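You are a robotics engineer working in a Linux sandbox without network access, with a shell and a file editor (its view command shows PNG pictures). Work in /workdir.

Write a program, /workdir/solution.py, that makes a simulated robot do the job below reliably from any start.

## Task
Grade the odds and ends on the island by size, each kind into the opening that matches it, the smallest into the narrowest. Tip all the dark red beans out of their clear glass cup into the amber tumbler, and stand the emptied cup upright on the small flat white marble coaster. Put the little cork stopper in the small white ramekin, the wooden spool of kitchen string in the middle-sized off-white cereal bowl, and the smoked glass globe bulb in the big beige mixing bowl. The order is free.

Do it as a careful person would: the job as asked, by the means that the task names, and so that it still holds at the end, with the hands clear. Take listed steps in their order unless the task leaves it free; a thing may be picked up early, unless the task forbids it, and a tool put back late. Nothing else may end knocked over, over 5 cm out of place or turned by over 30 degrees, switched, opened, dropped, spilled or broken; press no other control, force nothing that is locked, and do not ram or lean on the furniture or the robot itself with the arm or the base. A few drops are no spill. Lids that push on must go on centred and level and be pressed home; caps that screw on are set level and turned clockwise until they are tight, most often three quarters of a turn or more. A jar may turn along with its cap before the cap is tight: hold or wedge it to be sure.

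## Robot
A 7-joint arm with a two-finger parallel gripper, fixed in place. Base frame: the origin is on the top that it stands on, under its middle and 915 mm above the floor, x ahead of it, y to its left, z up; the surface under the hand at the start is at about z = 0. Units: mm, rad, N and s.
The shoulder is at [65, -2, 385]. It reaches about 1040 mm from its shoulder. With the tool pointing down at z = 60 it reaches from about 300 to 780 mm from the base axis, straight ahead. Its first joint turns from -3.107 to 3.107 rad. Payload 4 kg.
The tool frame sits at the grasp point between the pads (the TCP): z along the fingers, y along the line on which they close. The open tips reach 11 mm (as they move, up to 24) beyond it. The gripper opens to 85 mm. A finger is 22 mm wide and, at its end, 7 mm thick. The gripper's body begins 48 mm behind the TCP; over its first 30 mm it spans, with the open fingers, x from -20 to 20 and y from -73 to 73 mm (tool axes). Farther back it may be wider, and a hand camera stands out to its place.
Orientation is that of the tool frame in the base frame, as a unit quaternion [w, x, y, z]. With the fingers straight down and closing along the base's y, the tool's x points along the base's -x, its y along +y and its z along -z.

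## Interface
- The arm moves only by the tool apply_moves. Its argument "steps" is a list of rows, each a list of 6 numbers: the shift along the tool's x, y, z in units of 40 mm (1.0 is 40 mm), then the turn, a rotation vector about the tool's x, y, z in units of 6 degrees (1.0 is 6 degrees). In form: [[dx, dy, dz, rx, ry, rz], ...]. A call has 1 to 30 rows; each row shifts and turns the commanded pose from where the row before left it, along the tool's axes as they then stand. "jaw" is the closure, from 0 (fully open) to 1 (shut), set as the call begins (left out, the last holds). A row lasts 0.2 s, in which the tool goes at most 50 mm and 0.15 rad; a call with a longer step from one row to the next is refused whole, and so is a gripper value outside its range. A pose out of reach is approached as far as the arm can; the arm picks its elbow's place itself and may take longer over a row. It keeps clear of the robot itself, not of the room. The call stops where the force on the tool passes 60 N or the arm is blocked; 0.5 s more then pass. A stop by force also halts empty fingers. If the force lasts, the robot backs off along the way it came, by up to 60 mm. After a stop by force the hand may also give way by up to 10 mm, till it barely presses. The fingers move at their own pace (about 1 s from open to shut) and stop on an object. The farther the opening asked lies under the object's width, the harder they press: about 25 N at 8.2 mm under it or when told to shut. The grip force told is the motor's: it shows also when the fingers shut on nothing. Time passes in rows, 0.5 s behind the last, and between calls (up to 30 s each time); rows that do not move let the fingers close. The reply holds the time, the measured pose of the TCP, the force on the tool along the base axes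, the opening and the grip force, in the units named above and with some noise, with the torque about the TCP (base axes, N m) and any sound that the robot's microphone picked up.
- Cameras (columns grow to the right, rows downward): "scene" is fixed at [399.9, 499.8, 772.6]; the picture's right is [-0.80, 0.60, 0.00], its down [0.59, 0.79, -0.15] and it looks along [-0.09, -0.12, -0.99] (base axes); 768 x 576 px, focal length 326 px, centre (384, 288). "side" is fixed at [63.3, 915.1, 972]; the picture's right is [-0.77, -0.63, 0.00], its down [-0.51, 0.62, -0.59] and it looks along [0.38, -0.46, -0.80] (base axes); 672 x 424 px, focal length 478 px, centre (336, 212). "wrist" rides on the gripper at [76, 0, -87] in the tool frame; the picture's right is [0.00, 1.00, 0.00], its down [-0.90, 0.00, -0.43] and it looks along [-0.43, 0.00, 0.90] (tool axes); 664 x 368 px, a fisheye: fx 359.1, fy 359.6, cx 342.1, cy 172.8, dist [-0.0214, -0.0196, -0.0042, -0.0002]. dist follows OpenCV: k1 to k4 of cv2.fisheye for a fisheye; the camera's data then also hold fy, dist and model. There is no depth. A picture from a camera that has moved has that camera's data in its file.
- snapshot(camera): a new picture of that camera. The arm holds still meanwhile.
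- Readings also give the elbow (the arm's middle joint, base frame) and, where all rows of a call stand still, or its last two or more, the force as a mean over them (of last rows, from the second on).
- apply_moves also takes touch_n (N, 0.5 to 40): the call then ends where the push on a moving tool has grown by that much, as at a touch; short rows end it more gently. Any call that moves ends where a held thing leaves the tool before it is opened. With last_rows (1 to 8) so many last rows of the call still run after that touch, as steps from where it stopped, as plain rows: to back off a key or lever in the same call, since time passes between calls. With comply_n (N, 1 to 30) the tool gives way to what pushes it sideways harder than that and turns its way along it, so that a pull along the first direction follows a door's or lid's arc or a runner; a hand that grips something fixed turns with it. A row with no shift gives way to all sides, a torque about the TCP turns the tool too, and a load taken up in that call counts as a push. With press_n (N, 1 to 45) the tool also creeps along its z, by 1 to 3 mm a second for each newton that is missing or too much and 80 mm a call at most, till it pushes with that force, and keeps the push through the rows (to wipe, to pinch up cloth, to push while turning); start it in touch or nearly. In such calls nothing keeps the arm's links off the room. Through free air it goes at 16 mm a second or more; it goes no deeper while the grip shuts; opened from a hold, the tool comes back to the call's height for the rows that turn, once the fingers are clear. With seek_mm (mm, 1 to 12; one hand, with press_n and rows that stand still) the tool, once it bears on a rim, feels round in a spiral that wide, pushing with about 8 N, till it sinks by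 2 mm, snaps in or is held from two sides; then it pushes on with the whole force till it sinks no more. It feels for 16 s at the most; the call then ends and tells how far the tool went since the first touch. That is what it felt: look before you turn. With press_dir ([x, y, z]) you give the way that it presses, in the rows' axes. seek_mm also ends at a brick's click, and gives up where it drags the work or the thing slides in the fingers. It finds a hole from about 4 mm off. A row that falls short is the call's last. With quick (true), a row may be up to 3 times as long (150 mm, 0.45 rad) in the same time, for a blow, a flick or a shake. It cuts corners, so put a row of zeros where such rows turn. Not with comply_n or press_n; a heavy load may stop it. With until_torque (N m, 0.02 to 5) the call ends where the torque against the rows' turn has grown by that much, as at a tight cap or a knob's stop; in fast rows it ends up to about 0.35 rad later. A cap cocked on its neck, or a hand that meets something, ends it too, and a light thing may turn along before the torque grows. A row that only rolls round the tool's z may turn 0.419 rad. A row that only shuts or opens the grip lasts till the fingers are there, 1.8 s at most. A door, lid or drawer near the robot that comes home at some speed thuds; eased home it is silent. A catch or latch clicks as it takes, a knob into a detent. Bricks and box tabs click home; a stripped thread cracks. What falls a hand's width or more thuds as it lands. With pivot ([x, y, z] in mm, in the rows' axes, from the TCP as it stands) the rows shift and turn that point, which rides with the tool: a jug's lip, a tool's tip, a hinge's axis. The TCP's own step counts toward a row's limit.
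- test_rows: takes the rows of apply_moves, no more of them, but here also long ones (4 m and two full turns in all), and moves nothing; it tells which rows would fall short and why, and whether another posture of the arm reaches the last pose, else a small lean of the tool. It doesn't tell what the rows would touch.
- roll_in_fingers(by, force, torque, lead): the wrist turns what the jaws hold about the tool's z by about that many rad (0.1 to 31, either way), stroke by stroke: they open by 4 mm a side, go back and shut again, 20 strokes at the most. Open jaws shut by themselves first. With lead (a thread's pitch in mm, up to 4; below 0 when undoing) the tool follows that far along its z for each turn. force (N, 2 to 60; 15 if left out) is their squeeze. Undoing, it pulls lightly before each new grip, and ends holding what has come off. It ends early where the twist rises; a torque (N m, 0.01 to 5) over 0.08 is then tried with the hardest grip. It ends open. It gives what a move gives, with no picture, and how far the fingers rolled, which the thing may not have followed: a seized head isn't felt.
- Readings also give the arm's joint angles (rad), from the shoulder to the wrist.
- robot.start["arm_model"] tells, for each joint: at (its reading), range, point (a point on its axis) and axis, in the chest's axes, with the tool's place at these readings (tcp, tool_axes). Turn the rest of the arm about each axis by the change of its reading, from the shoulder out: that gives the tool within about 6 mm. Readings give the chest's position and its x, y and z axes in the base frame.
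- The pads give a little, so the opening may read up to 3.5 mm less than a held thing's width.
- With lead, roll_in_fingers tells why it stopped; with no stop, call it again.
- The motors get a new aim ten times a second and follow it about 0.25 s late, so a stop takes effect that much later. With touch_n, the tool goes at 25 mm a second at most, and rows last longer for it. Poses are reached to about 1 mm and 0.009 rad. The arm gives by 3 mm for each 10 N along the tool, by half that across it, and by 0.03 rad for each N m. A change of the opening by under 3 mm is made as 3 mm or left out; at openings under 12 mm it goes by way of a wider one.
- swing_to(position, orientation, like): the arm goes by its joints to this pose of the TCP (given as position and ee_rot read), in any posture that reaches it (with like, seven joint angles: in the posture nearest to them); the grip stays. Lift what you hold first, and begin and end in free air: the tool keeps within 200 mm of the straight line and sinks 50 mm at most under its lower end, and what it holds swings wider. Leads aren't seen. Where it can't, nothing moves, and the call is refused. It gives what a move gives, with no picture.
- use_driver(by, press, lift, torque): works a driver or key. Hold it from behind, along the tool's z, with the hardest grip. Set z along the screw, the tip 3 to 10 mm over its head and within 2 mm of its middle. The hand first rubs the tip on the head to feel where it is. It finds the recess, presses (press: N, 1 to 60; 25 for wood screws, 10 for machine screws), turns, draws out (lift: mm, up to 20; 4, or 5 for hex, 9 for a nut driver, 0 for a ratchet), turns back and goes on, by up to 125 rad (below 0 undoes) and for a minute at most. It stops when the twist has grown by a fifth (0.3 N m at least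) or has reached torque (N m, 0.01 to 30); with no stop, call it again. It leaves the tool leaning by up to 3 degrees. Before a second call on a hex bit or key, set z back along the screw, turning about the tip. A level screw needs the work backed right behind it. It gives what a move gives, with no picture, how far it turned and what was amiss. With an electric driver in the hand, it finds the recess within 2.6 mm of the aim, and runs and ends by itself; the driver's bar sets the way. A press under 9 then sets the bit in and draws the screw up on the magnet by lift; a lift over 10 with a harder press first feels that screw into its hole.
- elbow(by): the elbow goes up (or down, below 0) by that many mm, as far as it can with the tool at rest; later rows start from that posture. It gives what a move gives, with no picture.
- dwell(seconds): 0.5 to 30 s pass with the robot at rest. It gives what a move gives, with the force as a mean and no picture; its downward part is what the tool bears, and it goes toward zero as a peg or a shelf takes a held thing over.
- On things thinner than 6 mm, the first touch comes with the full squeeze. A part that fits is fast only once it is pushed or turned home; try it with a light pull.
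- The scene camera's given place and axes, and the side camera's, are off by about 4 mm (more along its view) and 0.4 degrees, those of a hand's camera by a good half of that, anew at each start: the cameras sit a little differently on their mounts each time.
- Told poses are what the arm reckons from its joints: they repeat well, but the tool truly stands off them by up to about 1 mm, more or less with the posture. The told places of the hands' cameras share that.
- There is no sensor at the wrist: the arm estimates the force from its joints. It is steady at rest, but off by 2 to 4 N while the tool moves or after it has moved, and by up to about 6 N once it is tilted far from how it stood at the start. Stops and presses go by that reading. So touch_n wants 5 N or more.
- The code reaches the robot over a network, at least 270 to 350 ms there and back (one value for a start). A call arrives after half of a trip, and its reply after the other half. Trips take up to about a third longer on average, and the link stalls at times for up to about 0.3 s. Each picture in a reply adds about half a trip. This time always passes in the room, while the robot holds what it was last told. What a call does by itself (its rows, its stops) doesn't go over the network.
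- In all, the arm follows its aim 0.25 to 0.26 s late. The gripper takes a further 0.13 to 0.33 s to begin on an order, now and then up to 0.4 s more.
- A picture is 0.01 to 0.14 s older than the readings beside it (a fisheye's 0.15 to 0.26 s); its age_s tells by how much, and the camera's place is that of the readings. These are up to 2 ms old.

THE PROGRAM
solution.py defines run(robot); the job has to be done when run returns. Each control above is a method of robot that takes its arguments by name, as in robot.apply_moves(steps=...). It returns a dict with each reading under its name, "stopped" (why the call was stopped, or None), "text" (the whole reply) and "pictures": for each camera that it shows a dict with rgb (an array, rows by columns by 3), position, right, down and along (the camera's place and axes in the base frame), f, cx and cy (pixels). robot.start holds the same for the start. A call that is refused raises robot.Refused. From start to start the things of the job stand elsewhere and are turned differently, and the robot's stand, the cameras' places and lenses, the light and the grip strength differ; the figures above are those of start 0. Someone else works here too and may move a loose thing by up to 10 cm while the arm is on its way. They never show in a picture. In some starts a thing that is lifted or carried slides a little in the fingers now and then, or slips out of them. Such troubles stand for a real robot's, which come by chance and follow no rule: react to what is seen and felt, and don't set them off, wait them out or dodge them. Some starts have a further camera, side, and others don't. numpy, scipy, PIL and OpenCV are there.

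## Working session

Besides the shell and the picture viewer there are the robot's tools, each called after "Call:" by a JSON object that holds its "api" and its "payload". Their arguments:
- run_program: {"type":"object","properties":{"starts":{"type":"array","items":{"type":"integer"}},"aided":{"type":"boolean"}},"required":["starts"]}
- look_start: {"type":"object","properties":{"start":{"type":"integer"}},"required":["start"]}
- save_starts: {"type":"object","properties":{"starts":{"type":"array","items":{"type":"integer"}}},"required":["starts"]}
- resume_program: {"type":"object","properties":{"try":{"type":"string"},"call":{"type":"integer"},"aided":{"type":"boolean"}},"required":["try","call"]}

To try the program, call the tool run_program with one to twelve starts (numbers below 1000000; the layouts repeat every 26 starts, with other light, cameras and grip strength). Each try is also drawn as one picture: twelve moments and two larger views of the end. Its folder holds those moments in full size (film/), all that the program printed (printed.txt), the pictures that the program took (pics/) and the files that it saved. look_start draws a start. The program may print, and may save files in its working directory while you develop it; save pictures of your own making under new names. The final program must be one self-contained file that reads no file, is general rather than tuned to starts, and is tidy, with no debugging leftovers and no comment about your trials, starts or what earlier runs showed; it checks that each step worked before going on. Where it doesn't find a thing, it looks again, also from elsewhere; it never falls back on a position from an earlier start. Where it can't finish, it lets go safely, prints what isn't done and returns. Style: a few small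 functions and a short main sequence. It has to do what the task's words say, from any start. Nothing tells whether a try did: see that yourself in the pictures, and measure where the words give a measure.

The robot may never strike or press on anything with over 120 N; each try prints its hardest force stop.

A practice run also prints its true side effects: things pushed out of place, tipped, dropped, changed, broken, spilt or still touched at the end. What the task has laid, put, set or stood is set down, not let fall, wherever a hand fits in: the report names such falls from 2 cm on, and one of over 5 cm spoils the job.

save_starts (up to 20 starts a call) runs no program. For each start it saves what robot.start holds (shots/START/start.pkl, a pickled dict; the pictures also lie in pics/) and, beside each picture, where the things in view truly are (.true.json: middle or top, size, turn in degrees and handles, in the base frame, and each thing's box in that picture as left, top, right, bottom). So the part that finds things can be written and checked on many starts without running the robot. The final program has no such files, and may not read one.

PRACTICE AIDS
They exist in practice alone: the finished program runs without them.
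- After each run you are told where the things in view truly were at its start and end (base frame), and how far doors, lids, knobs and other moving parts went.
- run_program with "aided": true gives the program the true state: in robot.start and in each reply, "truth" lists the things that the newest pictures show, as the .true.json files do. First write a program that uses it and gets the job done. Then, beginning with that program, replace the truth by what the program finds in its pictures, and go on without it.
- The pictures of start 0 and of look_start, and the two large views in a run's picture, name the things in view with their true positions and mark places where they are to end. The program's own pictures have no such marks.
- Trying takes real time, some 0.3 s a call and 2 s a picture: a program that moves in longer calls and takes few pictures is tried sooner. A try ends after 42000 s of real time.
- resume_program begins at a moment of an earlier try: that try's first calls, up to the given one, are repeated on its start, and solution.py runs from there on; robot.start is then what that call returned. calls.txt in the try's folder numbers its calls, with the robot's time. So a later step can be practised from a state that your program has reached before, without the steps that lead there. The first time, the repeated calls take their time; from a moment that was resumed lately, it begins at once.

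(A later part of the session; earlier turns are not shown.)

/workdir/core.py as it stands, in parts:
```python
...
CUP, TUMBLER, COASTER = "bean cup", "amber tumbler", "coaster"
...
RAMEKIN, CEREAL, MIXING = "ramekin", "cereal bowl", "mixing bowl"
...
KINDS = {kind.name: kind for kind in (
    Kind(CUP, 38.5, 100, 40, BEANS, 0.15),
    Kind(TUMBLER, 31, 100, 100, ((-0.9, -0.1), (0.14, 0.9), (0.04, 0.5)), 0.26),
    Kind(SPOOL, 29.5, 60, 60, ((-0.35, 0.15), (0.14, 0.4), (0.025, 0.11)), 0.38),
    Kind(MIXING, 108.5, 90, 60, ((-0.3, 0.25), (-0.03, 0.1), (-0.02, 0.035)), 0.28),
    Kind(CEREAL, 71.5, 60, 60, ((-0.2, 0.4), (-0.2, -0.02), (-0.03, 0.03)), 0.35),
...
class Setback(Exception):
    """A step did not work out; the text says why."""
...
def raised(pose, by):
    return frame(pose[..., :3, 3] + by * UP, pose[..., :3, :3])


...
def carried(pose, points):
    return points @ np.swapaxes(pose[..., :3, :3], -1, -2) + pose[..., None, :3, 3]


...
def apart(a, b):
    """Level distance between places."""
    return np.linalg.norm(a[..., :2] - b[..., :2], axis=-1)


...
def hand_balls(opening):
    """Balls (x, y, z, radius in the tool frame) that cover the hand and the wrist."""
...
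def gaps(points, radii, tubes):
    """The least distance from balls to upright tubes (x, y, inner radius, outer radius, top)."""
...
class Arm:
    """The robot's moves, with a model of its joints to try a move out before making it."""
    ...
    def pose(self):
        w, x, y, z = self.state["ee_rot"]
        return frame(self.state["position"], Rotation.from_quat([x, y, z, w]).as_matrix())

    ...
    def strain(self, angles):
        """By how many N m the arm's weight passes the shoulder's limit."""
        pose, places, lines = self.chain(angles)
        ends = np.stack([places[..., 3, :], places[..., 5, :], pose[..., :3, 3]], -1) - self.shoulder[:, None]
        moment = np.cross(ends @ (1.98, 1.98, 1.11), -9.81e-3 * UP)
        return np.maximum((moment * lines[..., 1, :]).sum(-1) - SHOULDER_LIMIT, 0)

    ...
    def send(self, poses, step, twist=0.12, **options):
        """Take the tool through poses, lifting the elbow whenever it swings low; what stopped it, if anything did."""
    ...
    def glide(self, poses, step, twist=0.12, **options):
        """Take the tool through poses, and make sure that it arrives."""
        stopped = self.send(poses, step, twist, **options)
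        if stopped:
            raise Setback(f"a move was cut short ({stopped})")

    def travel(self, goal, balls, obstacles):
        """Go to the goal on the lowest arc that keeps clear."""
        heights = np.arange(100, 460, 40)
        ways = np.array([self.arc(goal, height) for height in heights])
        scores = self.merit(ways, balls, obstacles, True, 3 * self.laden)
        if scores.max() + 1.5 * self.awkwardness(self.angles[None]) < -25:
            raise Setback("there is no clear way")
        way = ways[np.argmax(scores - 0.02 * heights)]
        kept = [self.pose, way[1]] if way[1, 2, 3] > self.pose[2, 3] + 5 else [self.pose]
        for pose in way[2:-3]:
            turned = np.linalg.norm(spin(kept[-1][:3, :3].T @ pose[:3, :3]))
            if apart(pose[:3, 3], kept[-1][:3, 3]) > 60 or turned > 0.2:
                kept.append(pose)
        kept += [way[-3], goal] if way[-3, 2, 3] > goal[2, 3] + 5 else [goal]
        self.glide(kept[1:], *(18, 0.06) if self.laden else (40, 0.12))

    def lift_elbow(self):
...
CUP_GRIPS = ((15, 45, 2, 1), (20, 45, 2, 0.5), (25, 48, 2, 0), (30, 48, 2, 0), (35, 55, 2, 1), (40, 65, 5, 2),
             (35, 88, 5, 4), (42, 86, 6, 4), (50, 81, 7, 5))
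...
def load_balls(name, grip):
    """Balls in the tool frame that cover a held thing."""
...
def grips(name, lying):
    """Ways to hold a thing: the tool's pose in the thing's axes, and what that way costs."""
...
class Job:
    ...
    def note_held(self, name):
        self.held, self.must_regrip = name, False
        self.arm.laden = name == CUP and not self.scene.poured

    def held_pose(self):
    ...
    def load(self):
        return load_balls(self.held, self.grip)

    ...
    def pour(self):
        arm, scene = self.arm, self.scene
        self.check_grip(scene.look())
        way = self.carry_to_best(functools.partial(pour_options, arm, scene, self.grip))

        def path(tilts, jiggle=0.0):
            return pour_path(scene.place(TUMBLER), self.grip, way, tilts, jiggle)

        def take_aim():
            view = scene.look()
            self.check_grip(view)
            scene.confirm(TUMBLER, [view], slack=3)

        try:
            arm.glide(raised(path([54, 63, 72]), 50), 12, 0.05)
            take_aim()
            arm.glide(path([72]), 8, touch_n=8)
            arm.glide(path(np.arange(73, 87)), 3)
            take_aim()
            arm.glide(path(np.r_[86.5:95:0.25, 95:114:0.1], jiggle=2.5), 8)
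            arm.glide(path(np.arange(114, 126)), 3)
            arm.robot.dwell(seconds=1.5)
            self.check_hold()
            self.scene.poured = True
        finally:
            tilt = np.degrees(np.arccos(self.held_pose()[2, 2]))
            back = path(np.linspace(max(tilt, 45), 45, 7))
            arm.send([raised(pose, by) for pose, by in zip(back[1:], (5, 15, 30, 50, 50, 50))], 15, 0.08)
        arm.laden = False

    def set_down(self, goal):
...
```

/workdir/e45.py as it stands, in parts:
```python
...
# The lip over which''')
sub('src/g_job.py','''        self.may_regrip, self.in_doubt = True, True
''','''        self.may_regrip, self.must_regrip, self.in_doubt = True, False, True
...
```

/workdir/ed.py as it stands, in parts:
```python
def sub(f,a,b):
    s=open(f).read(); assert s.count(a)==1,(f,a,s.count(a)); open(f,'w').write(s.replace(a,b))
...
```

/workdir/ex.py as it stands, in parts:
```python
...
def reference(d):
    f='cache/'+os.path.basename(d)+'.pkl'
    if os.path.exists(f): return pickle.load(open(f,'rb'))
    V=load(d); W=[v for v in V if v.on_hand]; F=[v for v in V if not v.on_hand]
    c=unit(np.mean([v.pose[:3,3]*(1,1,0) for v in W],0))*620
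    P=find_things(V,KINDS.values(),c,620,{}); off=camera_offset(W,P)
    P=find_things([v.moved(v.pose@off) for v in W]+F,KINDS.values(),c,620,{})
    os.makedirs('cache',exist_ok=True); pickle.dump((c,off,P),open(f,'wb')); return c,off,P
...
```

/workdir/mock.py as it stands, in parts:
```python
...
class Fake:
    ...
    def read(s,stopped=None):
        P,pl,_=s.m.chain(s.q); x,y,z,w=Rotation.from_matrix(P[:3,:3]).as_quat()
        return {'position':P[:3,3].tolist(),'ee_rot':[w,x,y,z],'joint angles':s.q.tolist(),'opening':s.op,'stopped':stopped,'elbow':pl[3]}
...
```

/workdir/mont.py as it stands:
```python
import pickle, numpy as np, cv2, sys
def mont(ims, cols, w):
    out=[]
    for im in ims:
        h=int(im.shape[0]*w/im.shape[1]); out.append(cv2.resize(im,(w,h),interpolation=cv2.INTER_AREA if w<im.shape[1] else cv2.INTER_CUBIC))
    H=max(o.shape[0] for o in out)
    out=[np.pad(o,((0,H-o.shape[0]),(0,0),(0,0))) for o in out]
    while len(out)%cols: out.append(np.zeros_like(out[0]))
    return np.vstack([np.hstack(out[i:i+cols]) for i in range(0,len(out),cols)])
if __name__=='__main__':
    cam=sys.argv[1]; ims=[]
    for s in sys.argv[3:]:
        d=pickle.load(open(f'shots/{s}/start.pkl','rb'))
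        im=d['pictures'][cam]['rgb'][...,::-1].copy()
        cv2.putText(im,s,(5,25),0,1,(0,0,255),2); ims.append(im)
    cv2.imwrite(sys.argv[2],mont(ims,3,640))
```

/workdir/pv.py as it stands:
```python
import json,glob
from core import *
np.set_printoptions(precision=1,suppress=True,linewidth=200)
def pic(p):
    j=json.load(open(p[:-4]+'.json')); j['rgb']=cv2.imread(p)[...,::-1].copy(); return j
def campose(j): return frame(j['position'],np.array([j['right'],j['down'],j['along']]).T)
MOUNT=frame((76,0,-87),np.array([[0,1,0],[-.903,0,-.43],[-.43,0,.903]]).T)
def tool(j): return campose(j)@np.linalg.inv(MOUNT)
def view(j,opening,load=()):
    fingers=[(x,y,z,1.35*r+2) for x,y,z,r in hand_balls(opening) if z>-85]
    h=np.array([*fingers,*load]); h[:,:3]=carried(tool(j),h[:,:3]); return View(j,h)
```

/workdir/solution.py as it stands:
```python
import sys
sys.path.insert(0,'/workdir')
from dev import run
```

```bash
cd /workdir && cp core.py solution.py; for s in 260000 520020; do sed -n '/placed.*cork/,$p' runs/050_start$s/log.txt | cut -c1-220; done; python - <<'E'
import pickle
from pv import *
M=pickle.load(open('runs/050_start260000/moves.pkl','rb'))
class R: start=pickle.load(open('shots/0/start.pkl','rb'))
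a=Arm(R)
for n,k,r in M:
    if 142<n<175: print(n,k,r['position'],r['force'],np.round(r['joint angles'],2).tolist(),round(float(a.strain(np.array(r['joint angles']))),1),r['stopped'],[l[:170] for l in r['text'].split('\n') if 'short' in l or 'reach' in l or 'limit' in l])
E
```

```text
placed 110 cork 202.3 0 2
 ok 115 bean cup 2
 ok 119 bean cup 2
  MOVED bean cup [564.0, 460.0, 50.0] [568.0, 461.0, 50.0] 0 tcp [562.9, 457.2, 55.5]
 jaws 123 0 74.8
picked 124 bean cup 77.2 pitch 35 [ 1.2  0.9  0.2  1.8 -1.2 -0.5  0.4]
 rim 125 [  0.3  -1.8 -30. ] 0
bean cup: the cup has slid too far in the fingers to be tipped
 jaws 126 0 77.2
 touch 130 [-0.9  0.5  8.5] 77.2
 jaws 131 85.2 85.2
 ok 136 bean cup 3
 ok 140 bean cup 3
  MOVED bean cup [562.0, 460.0, 50.0] [566.0, 461.0, 50.0] 0 tcp [560.9, 457.6, 56.0]
 jaws 144 0 74.5
picked 145 bean cup 74.5 pitch 35 [ 1.2  0.9  0.3  1.8 -1.2 -0.5  0.4]
 rim 146 [ 1.4 -0.7  1. ] 0
 rim 149 [ 2.3 -0.2 -2.5] 0
 ok 149 amber tumbler 1
 rim 152 [ 0. -0.  0.] 0
 ok 152 amber tumbler 1
poured 163 [ 0.9  1.1 -0.2  1.  -2.2 -0.6  1. ]
 ok 165 coaster 0
 ok 169 coaster 1
 rim 171 [-0. -0.  2.] 0
 area 171 0
 touch 173 [-0.8  0.7  2.1] 74.5
 jaws 174 85 85.2
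placed 176 bean cup 377.0 0 4
 jaws 179 85 85.2
elbow 394 []
STRAYS [] side -52 [ 1.  4. -3.]
end 406.6 1184
placed 112 cork 205.6 0 2
 ok 116 bean cup 2
 ok 120 bean cup 1
 jaws 124 0 74.5
picked 125 bean cup 74.5 pitch 30 [ 0.4  1.  -0.3  1.7  0.2 -0.5  0.2]
 rim 126 [-0.4 -0.1  0.5] 0
 rim 129 [-0.1 -0.1  0.2] 0
 ok 129 amber tumbler 2
 rim 132 [0. 0. 0.] 0
 ok 132 amber tumbler 2
poured 143 [ 0.9  1.   0.6  1.2 -0.8  0.5 -0.6]
 touch 147 [0.5 0.  3.2] 74.1
 jaws 148 85 85.0
 ok 153 bean cup 1
  MOVED bean cup [661.0, 478.0, 50.0] [608.0, 500.0, 50.0] 0 tcp [619.0, 444.2, 129.7]
bean cup: the bean cup is not where it was
 jaws 160 85 85.0
survey 187 {'ambe': 2, 'mixi': 2, 'cere': 1, 'rame': 0, 'coas': 1, 'bean': 1} 195 [2.9 1.3 3.4]
 ok 191 bean cup 2
 ok 195 bean cup 1
 jaws 199 0 76.8
picked 200 bean cup 76.8 pitch 42 [ 0.8  0.8  0.2  1.6  0.5 -0.2 -0.5]
 ok 202 coaster 2
 ok 206 coaster 2
 rim 208 [-0.5 -0.7  2.1] 0
 area 208 0
 touch 210 [ 0.4 -0.1  2.5] 76.8
 jaws 211 85 85.0
placed 213 bean cup 429.0 0 1
 jaws 215 85 85.0
elbow 394 []
STRAYS [] side -42 [-1.  4. -1.]
end 441.5 1288
143 apply_moves [560.9, 457.6, 56.0] [-0.4, 0.2, 1.9] [1.14, 1.21, 0.19, 1.67, -0.99, -0.65, 0.16] 0.0 None []
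144 apply_moves [561.0, 457.7, 56.1] [-1.0, 1.2, 3.5] [1.13, 1.21, 0.19, 1.67, -0.98, -0.65, 0.15] 0.0 None []
145 apply_moves [562.4, 456.6, 184.7] [1.6, 0.4, -4.4] [1.18, 0.92, 0.27, 1.76, -1.18, -0.51, 0.43] 0.0 None []
147 apply_moves [627.2, 593.9, 196.8] [0.6, -0.5, -1.6] [0.87, 1.07, -0.14, 1.03, -2.25, -0.56, 0.98] 0.0 None []
148 apply_moves [629.0, 588.4, 194.8] [1.4, -0.7, -2.8] [0.7, 1.01, -0.13, 1.3, -2.27, 0.01, 0.74] 0.0 None []
150 apply_moves [628.4, 586.3, 147.4] [0.9, -0.7, -2.8] [0.81, 1.08, 0.08, 1.32, -2.36, 0.18, 0.7] 0.0 None []
151 apply_moves [630.0, 577.9, 146.6] [3.0, 0.3, -1.5] [0.67, 1.12, -0.03, 1.4, -2.4, 0.43, 0.74] 0.0 None []
153 apply_moves [634.8, 571.7, 148.9] [2.5, -1.2, -1.9] [0.6, 1.15, -0.05, 1.41, -2.39, 0.57, 0.71] 0.0 None []
154 apply_moves [635.2, 568.2, 148.5] [1.2, 0.6, -3.0] [0.56, 1.18, -0.09, 1.42, -2.37, 0.64, 0.7] 0.0 None []
155 apply_moves [634.7, 565.3, 149.6] [1.4, 0.3, -2.2] [0.54, 1.19, -0.1, 1.43, -2.37, 0.7, 0.7] 0.0 None []
156 apply_moves [635.4, 563.5, 149.2] [1.7, -0.2, -2.8] [0.52, 1.22, -0.12, 1.42, -2.36, 0.75, 0.68] 0.0 None []
157 apply_moves [637.0, 560.3, 151.4] [-0.1, -1.0, -2.7] [0.49, 1.23, -0.13, 1.42, -2.35, 0.8, 0.67] 0.0 None []
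158 apply_moves [637.9, 558.8, 150.1] [0.1, -2.6, -2.2] [0.47, 1.26, -0.15, 1.41, -2.32, 0.84, 0.64] 0.0 None []
159 apply_moves [639.1, 555.3, 150.6] [1.0, -1.5, -0.4] [0.45, 1.28, -0.16, 1.41, -2.32, 0.88, 0.63] 0.0 None []
160 apply_moves [640.1, 553.7, 153.5] [1.6, -0.6, -1.2] [0.43, 1.29, -0.17, 1.4, -2.31, 0.9, 0.62] 0.0 None []
161 apply_moves [643.1, 545.8, 157.0] [-0.4, 0.9, -0.7] [0.37, 1.39, -0.23, 1.35, -2.24, 1.05, 0.54] 0.0 None []
162 dwell [642.8, 546.1, 156.9] [-0.6, 0.8, -0.6] [0.37, 1.39, -0.23, 1.35, -2.24, 1.05, 0.54] 0.0 None []
163 apply_moves [624.9, 592.9, 198.4] [1.1, -0.7, -1.9] [0.85, 1.07, -0.18, 1.03, -2.21, -0.58, 0.95] 0.0 None []
164 apply_moves [732.3, 662.4, 184.8] [1.5, -1.4, -3.1] [0.76, 1.35, -0.32, 0.66, -1.88, -0.39, 2.04] 1.7 None []
168 apply_moves [732.5, 660.9, 106.4] [1.8, -0.6, -1.3] [0.79, 1.47, -0.2, 0.61, -1.84, -0.29, 1.9] 1.9 None []
172 apply_moves [730.5, 662.3, 91.5] [1.9, -0.9, -1.4] [0.79, 1.5, -0.21, 0.58, -1.85, -0.3, 1.92] 1.9 None []
173 apply_moves [729.6, 662.7, 64.6] [2.0, -0.3, 0.0] [0.8, 1.55, -0.18, 0.54, -1.82, -0.28, 1.86] 1.9 stopped in row 17: the force on the tool changed by as much as was asked; the commanded pose now lies on the row's line, as far along as the tool got []
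174 apply_moves [729.7, 662.5, 63.2] [2.9, -1.1, 1.6] [0.8, 1.55, -0.18, 0.54, -1.81, -0.28, 1.86] 1.9 None []
```

```bash
cd /workdir && cat > solution.py <<'E'
def run(robot):
    print(robot.start["text"][:700])
    print({k: robot.start[k] for k in ("position", "force", "joint angles", "stopped")})
E
sed -n 143,152p runs/049_start260000/calls.txt
```

```text
143 319.6 s dwell
144 324.1 s apply_moves
145 328.0 s apply_moves
146 329.1 s apply_moves
147 331.8 s apply_moves
148 333.8 s elbow
149 335.2 s apply_moves
150 336.4 s apply_moves
151 338.4 s apply_moves
152 339.8 s apply_moves
```

Call:
{"api": "resume_program", "payload": {"try": "049_start260000", "call": 145}}

```text
start 260000: the program ran to its end; ended at 328 s after 0 calls; force stops 0; side effects: bean cup is still touched; picture: runs/051_start260000/film.png
truly, at the start (base frame, mm): bean cup middle [564.0, 460.0, 50.0], turned 105.0 degrees; amber tumbler middle [653.0, 524.0, 50.0], turned 32.0 degrees; marble coaster middle [736.0, 665.0, 4.0], turned 172.0 degrees; cork stopper middle [692.0, 386.0, 17.0], turned 163.0 degrees; ramekin middle [642.0, 240.0, 20.0], turned -39.0 degrees; kitchen string spool middle [521.0, 313.0, 30.0], turned 18.0 degrees; cereal bowl middle [483.0, 61.0, 30.0], turned 140.0 degrees; smoked globe bulb middle [261.0, 648.0, 44.0], turned -32.0 degrees; mixing bowl middle [326.0, 230.0, 45.0], turned -117.0 degrees
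truly, at the end (base frame, mm): bean cup middle [735.0, 665.0, 134.0], turned 124.0 degrees; amber tumbler middle [653.0, 525.0, 50.0], turned 31.0 degrees; marble coaster middle [736.0, 665.0, 4.0], turned 172.0 degrees; cork stopper middle [642.0, 240.0, 24.0], turned 163.0 degrees; ramekin middle [642.0, 240.0, 20.0], turned -39.0 degrees; kitchen string spool middle [483.0, 61.0, 37.0], turned -13.0 degrees; cereal bowl middle [483.0, 61.0, 30.0], turned 140.0 degrees; smoked globe bulb middle [343.0, 228.0, 51.0], turned 42.0 degrees; mixing bowl middle [326.0, 230.0, 45.0], turned -117.0 degrees
truly, parts that move: baking cabinet right drawer slides from 0 (shut) to 460 (open) mm: 0 at the start, 0 to 0 on the way, 0 at the end
t: 328.0
position: [724.3, 655.8, 136.1]
ee_rot: [-0.13, 0.856, 0.268, 0.423]
force: [1.4, -0.5, -1.8]
torque: [-0.11, 0.18, 0.02]
opening: 74.8
grip_force: 22.1
joint angles: [0.709, 1.422, -0.506, 0.653, -1.682, -0.44, 2.012]
elbow: [379.0, 266.1, 450.0]
joints allow a turn about the tool's z of: [5.585, -1.047]
chest position: [0.1, 0.1, 384.6]
chest axes: [[1.0, 0.0, -0.0001], [0.0, 1.0, -0.0001], [0.0001, 0.0001, 1.0]]
stops so far: 1
stopped in row 12: the arm was blocked; the commanded pose is now the measured one
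{'position': [724.3, 655.8, 136.1], 'force': [1.4, -0.5, -1.8], 'joint angles': [0.709, 1.422, -0.506, 0.653, -1.682, -0.44, 2.012], 'stopped': 'stopped in row 12: the arm was blocked; the commanded pose is now the measured one'}
```

Call:
{"api": "resume_program", "payload": {"try": "049_start260000", "call": 149}}

```text
start 260000: the program ran to its end; ended at 335 s after 0 calls; force stops 0; side effects: bean cup is still touched; picture: runs/052_start260000/film.png
truly, at the start (base frame, mm): bean cup middle [564.0, 460.0, 50.0], turned 105.0 degrees; amber tumbler middle [653.0, 524.0, 50.0], turned 32.0 degrees; marble coaster middle [736.0, 665.0, 4.0], turned 172.0 degrees; cork stopper middle [692.0, 386.0, 17.0], turned 163.0 degrees; ramekin middle [642.0, 240.0, 20.0], turned -39.0 degrees; kitchen string spool middle [521.0, 313.0, 30.0], turned 18.0 degrees; cereal bowl middle [483.0, 61.0, 30.0], turned 140.0 degrees; smoked globe bulb middle [261.0, 648.0, 44.0], turned -32.0 degrees; mixing bowl middle [326.0, 230.0, 45.0], turned -117.0 degrees
truly, at the end (base frame, mm): bean cup middle [741.0, 669.0, 150.0], turned 124.0 degrees; amber tumbler middle [653.0, 525.0, 50.0], turned 31.0 degrees; marble coaster middle [736.0, 665.0, 4.0], turned 172.0 degrees; cork stopper middle [642.0, 240.0, 24.0], turned 163.0 degrees; ramekin middle [642.0, 240.0, 20.0], turned -39.0 degrees; kitchen string spool middle [483.0, 61.0, 37.0], turned -13.0 degrees; cereal bowl middle [483.0, 61.0, 30.0], turned 140.0 degrees; smoked globe bulb middle [343.0, 228.0, 51.0], turned 42.0 degrees; mixing bowl middle [326.0, 230.0, 45.0], turned -117.0 degrees
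t: 335.3
position: [729.2, 660.6, 161.7]
ee_rot: [-0.132, 0.853, 0.266, 0.43]
force: [1.6, -0.1, -2.0]
torque: [-0.19, 0.24, 0.04]
opening: 74.8
grip_force: 22.1
joint angles: [0.791, 1.363, -0.192, 0.641, -2.11, -0.346, 2.159]
elbow: [353.0, 289.1, 473.0]
joints allow a turn about the tool's z of: [5.76, -0.873]
chest position: [0.1, 0.1, 384.6]
chest axes: [[1.0, 0.0, -0.0001], [0.0, 1.0, -0.0001], [0.0001, 0.0001, 1.0]]
stops so far: 1
{'position': [729.2, 660.6, 161.7], 'force': [1.6, -0.1, -2.0], 'joint angles': [0.791, 1.363, -0.192, 0.641, -2.11, -0.346, 2.159], 'stopped': None}
```

```bash
cd /workdir && cp core.py solution.py; ls runs/049_start260000/film; python - <<'E'
from ex import *
from mont import mont
f=sorted(glob.glob('runs/049_start260000/film/*.png'))
cv2.imwrite('v/a.png',mont([cv2.imread(p) for p in f[6:10]],2,800))
for k in (143,150,153): print(tool(json.load(open(f'runs/049_start260000/pics/{k}_wrist.json'))).round(2).tolist())
E
```

```text
00_0s.png
01_38s.png
02_88s.png
03_118s.png
04_142s.png
05_177s.png
06_198s.png
07_253s.png
08_365s.png
09_429s.png
10_452s.png
11_493s.png
[[0.56, 0.22, 0.8, 562.28], [0.12, -0.98, 0.18, 457.83], [0.82, 0.0, -0.57, 183.75], [0.0, 0.0, 0.0, 1.0]]
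[[-0.26, 0.49, 0.83, 698.49], [0.96, 0.12, 0.24, 472.75], [0.02, 0.86, -0.51, 193.31], [0.0, 0.0, 0.0, 1.0]]
[[-0.24, 0.34, 0.91, 692.53], [0.95, 0.26, 0.15, 479.05], [-0.18, 0.9, -0.39, 143.58], [0.0, 0.0, 0.0, 1.0]]
```

View /workdir/v/a.png

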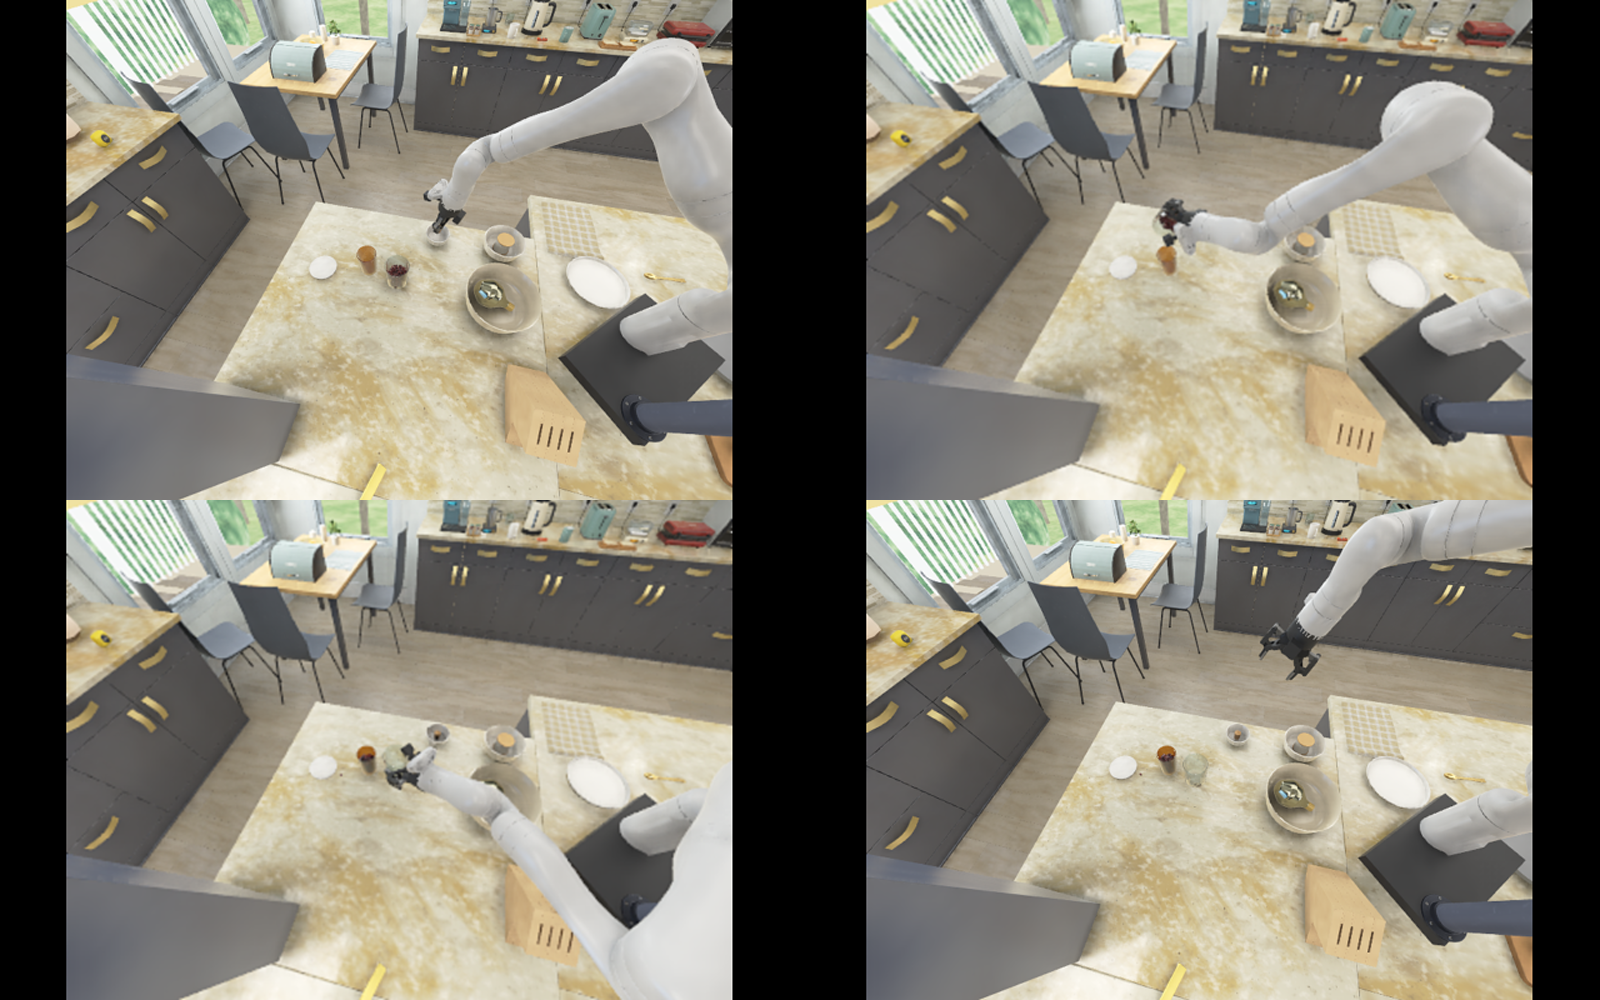

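```bash
cd /workdir && cat > e46.py <<'E'
from ed import *
sub('src/g_job.py','''        self.held, self.must_regrip = name, False
        self.arm.laden = name == CUP and not self.scene.poured
''','''        self.held, self.must_regrip, self.arm.laden = name, False, name == CUP
''')
sub('src/g_job.py','''        arm.laden = False
''','')
sub('src/c_arm.py','''        self.glide(kept[1:], *(18, 0.06) if self.laden else (40, 0.12))
''','''        stopped = self.send(kept[1:], *(18, 0.06) if self.laden else (40, 0.12))
        if stopped and not self.sags_under(goal):
            raise Setback(f"a move was cut short ({stopped})")

    def sags_under(self, goal):
        """Whether the arm, laden and at full stretch, has come to rest a little under a goal."""
        under = apart(goal[:3, 3], self.pose[:3, 3]) < 18 and 0 < goal[2, 3] - self.pose[2, 3] < 60
        return under and self.laden and self.strain(self.angles) > 0
''')
E
python e46.py; python build.py; cp core.py solution.py; cat > cl14.py <<'E'
from ex import *
G={(p,h):g for (p,h,_,_),(g,_) in zip(CUP_GRIPS,grips(CUP,False))}
for d in sorted(glob.glob('runs/04[269]_start*')+glob.glob('runs/03[789]_start*'),key=lambda d:int(d.split('start')[1])%26):
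    if not os.path.exists('cache/'+os.path.basename(d)+'.pkl') and int(d.split('start')[1])%26!=14: continue
    P=reference(d)[2]
    ps=sorted(glob.glob(d+'/pics/*wrist.png'),key=num); T=[tool(json.load(open(p[:-4]+'.json'))) for p in ps]
    i=next(i for i,t in enumerate(T) if i>25 and abs(t[2,1])>0.5 and t[2,3]<270 and abs(T[i+1][2,1])>0.5)
    pitch=np.degrees(np.arcsin(-T[i-1][2,2])); g=G[min(list(G)[:6],key=lambda k:abs(k[0]-pitch))]
    ob=[(*P[n][:2],0,KINDS[n].radius+1,KINDS[n].height+6) for n in (MIXING,CEREAL,RAMEKIN)]
    poses=np.array([raised(T[i],-50),T[i+1]]); c=load_balls(CUP,g); h=hand_balls(75)
    print(int(d.split('start')[1])%26,d[14:],int(gaps(carried(poses,c[:,:3]),c[:,3],ob).min()),int(gaps(carried(poses,h[:,:3]),h[:,3],ob).min()),end=' | ')
E
python cl14.py
```

```text
0 856544 1000 1000 | 0 260000 1000 1000 | 2 845808 1000 144 | 2 412908 1000 142 | 3 967905 45 48 | 4 390992 16 26 | 5 58219 47 49 | 6 835074 25 47 | 6 1020 23 43 | 6 74106 24 44 | 7 523361 47 83 | 7 380257 48 84 | 7 20417 47 84 | 8 85548 1000 74 | 9 613349 64 75 | 10 178266 115 94 | 10 634722 131 126 | 11 1025 1000 88 | 12 96030 1000 67 | 13 301457 131 108 | 14 442014 46 23 | 14 167532 29 27 | 14 1028 -4 13 | 14 31552 51 30 | 15 724713 83 90 | 15 623079 80 96 | 16 218884 133 86 | 17 289631 1000 84 | 18 502988 1000 184 | 18 491626 1000 186 | 19 401355 99 59 | 19 107295 119 106 | 19 63771 68 52 | 20 734442 1000 153 | 20 956170 176 1000 | 20 520020 177 1000 | 21 47003 42 55 | 22 546022 1000 57 | 22 1036 1000 79 | 23 745183 173 99 | 23 278899 172 97 | 24 512718 1000 1000 | 24 1038 1000 1000 | 25 1039 1000 167 | 
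```

```bash
cd /workdir && awk 'length>120' solution.py | head; cmp solution.py core.py && echo same; wc -l solution.py; python -c "import ast;ast.parse(open('solution.py').read())"; grep -n "open(\|pickle\|truth" solution.py | head
```

```text
same
1293 solution.py
```

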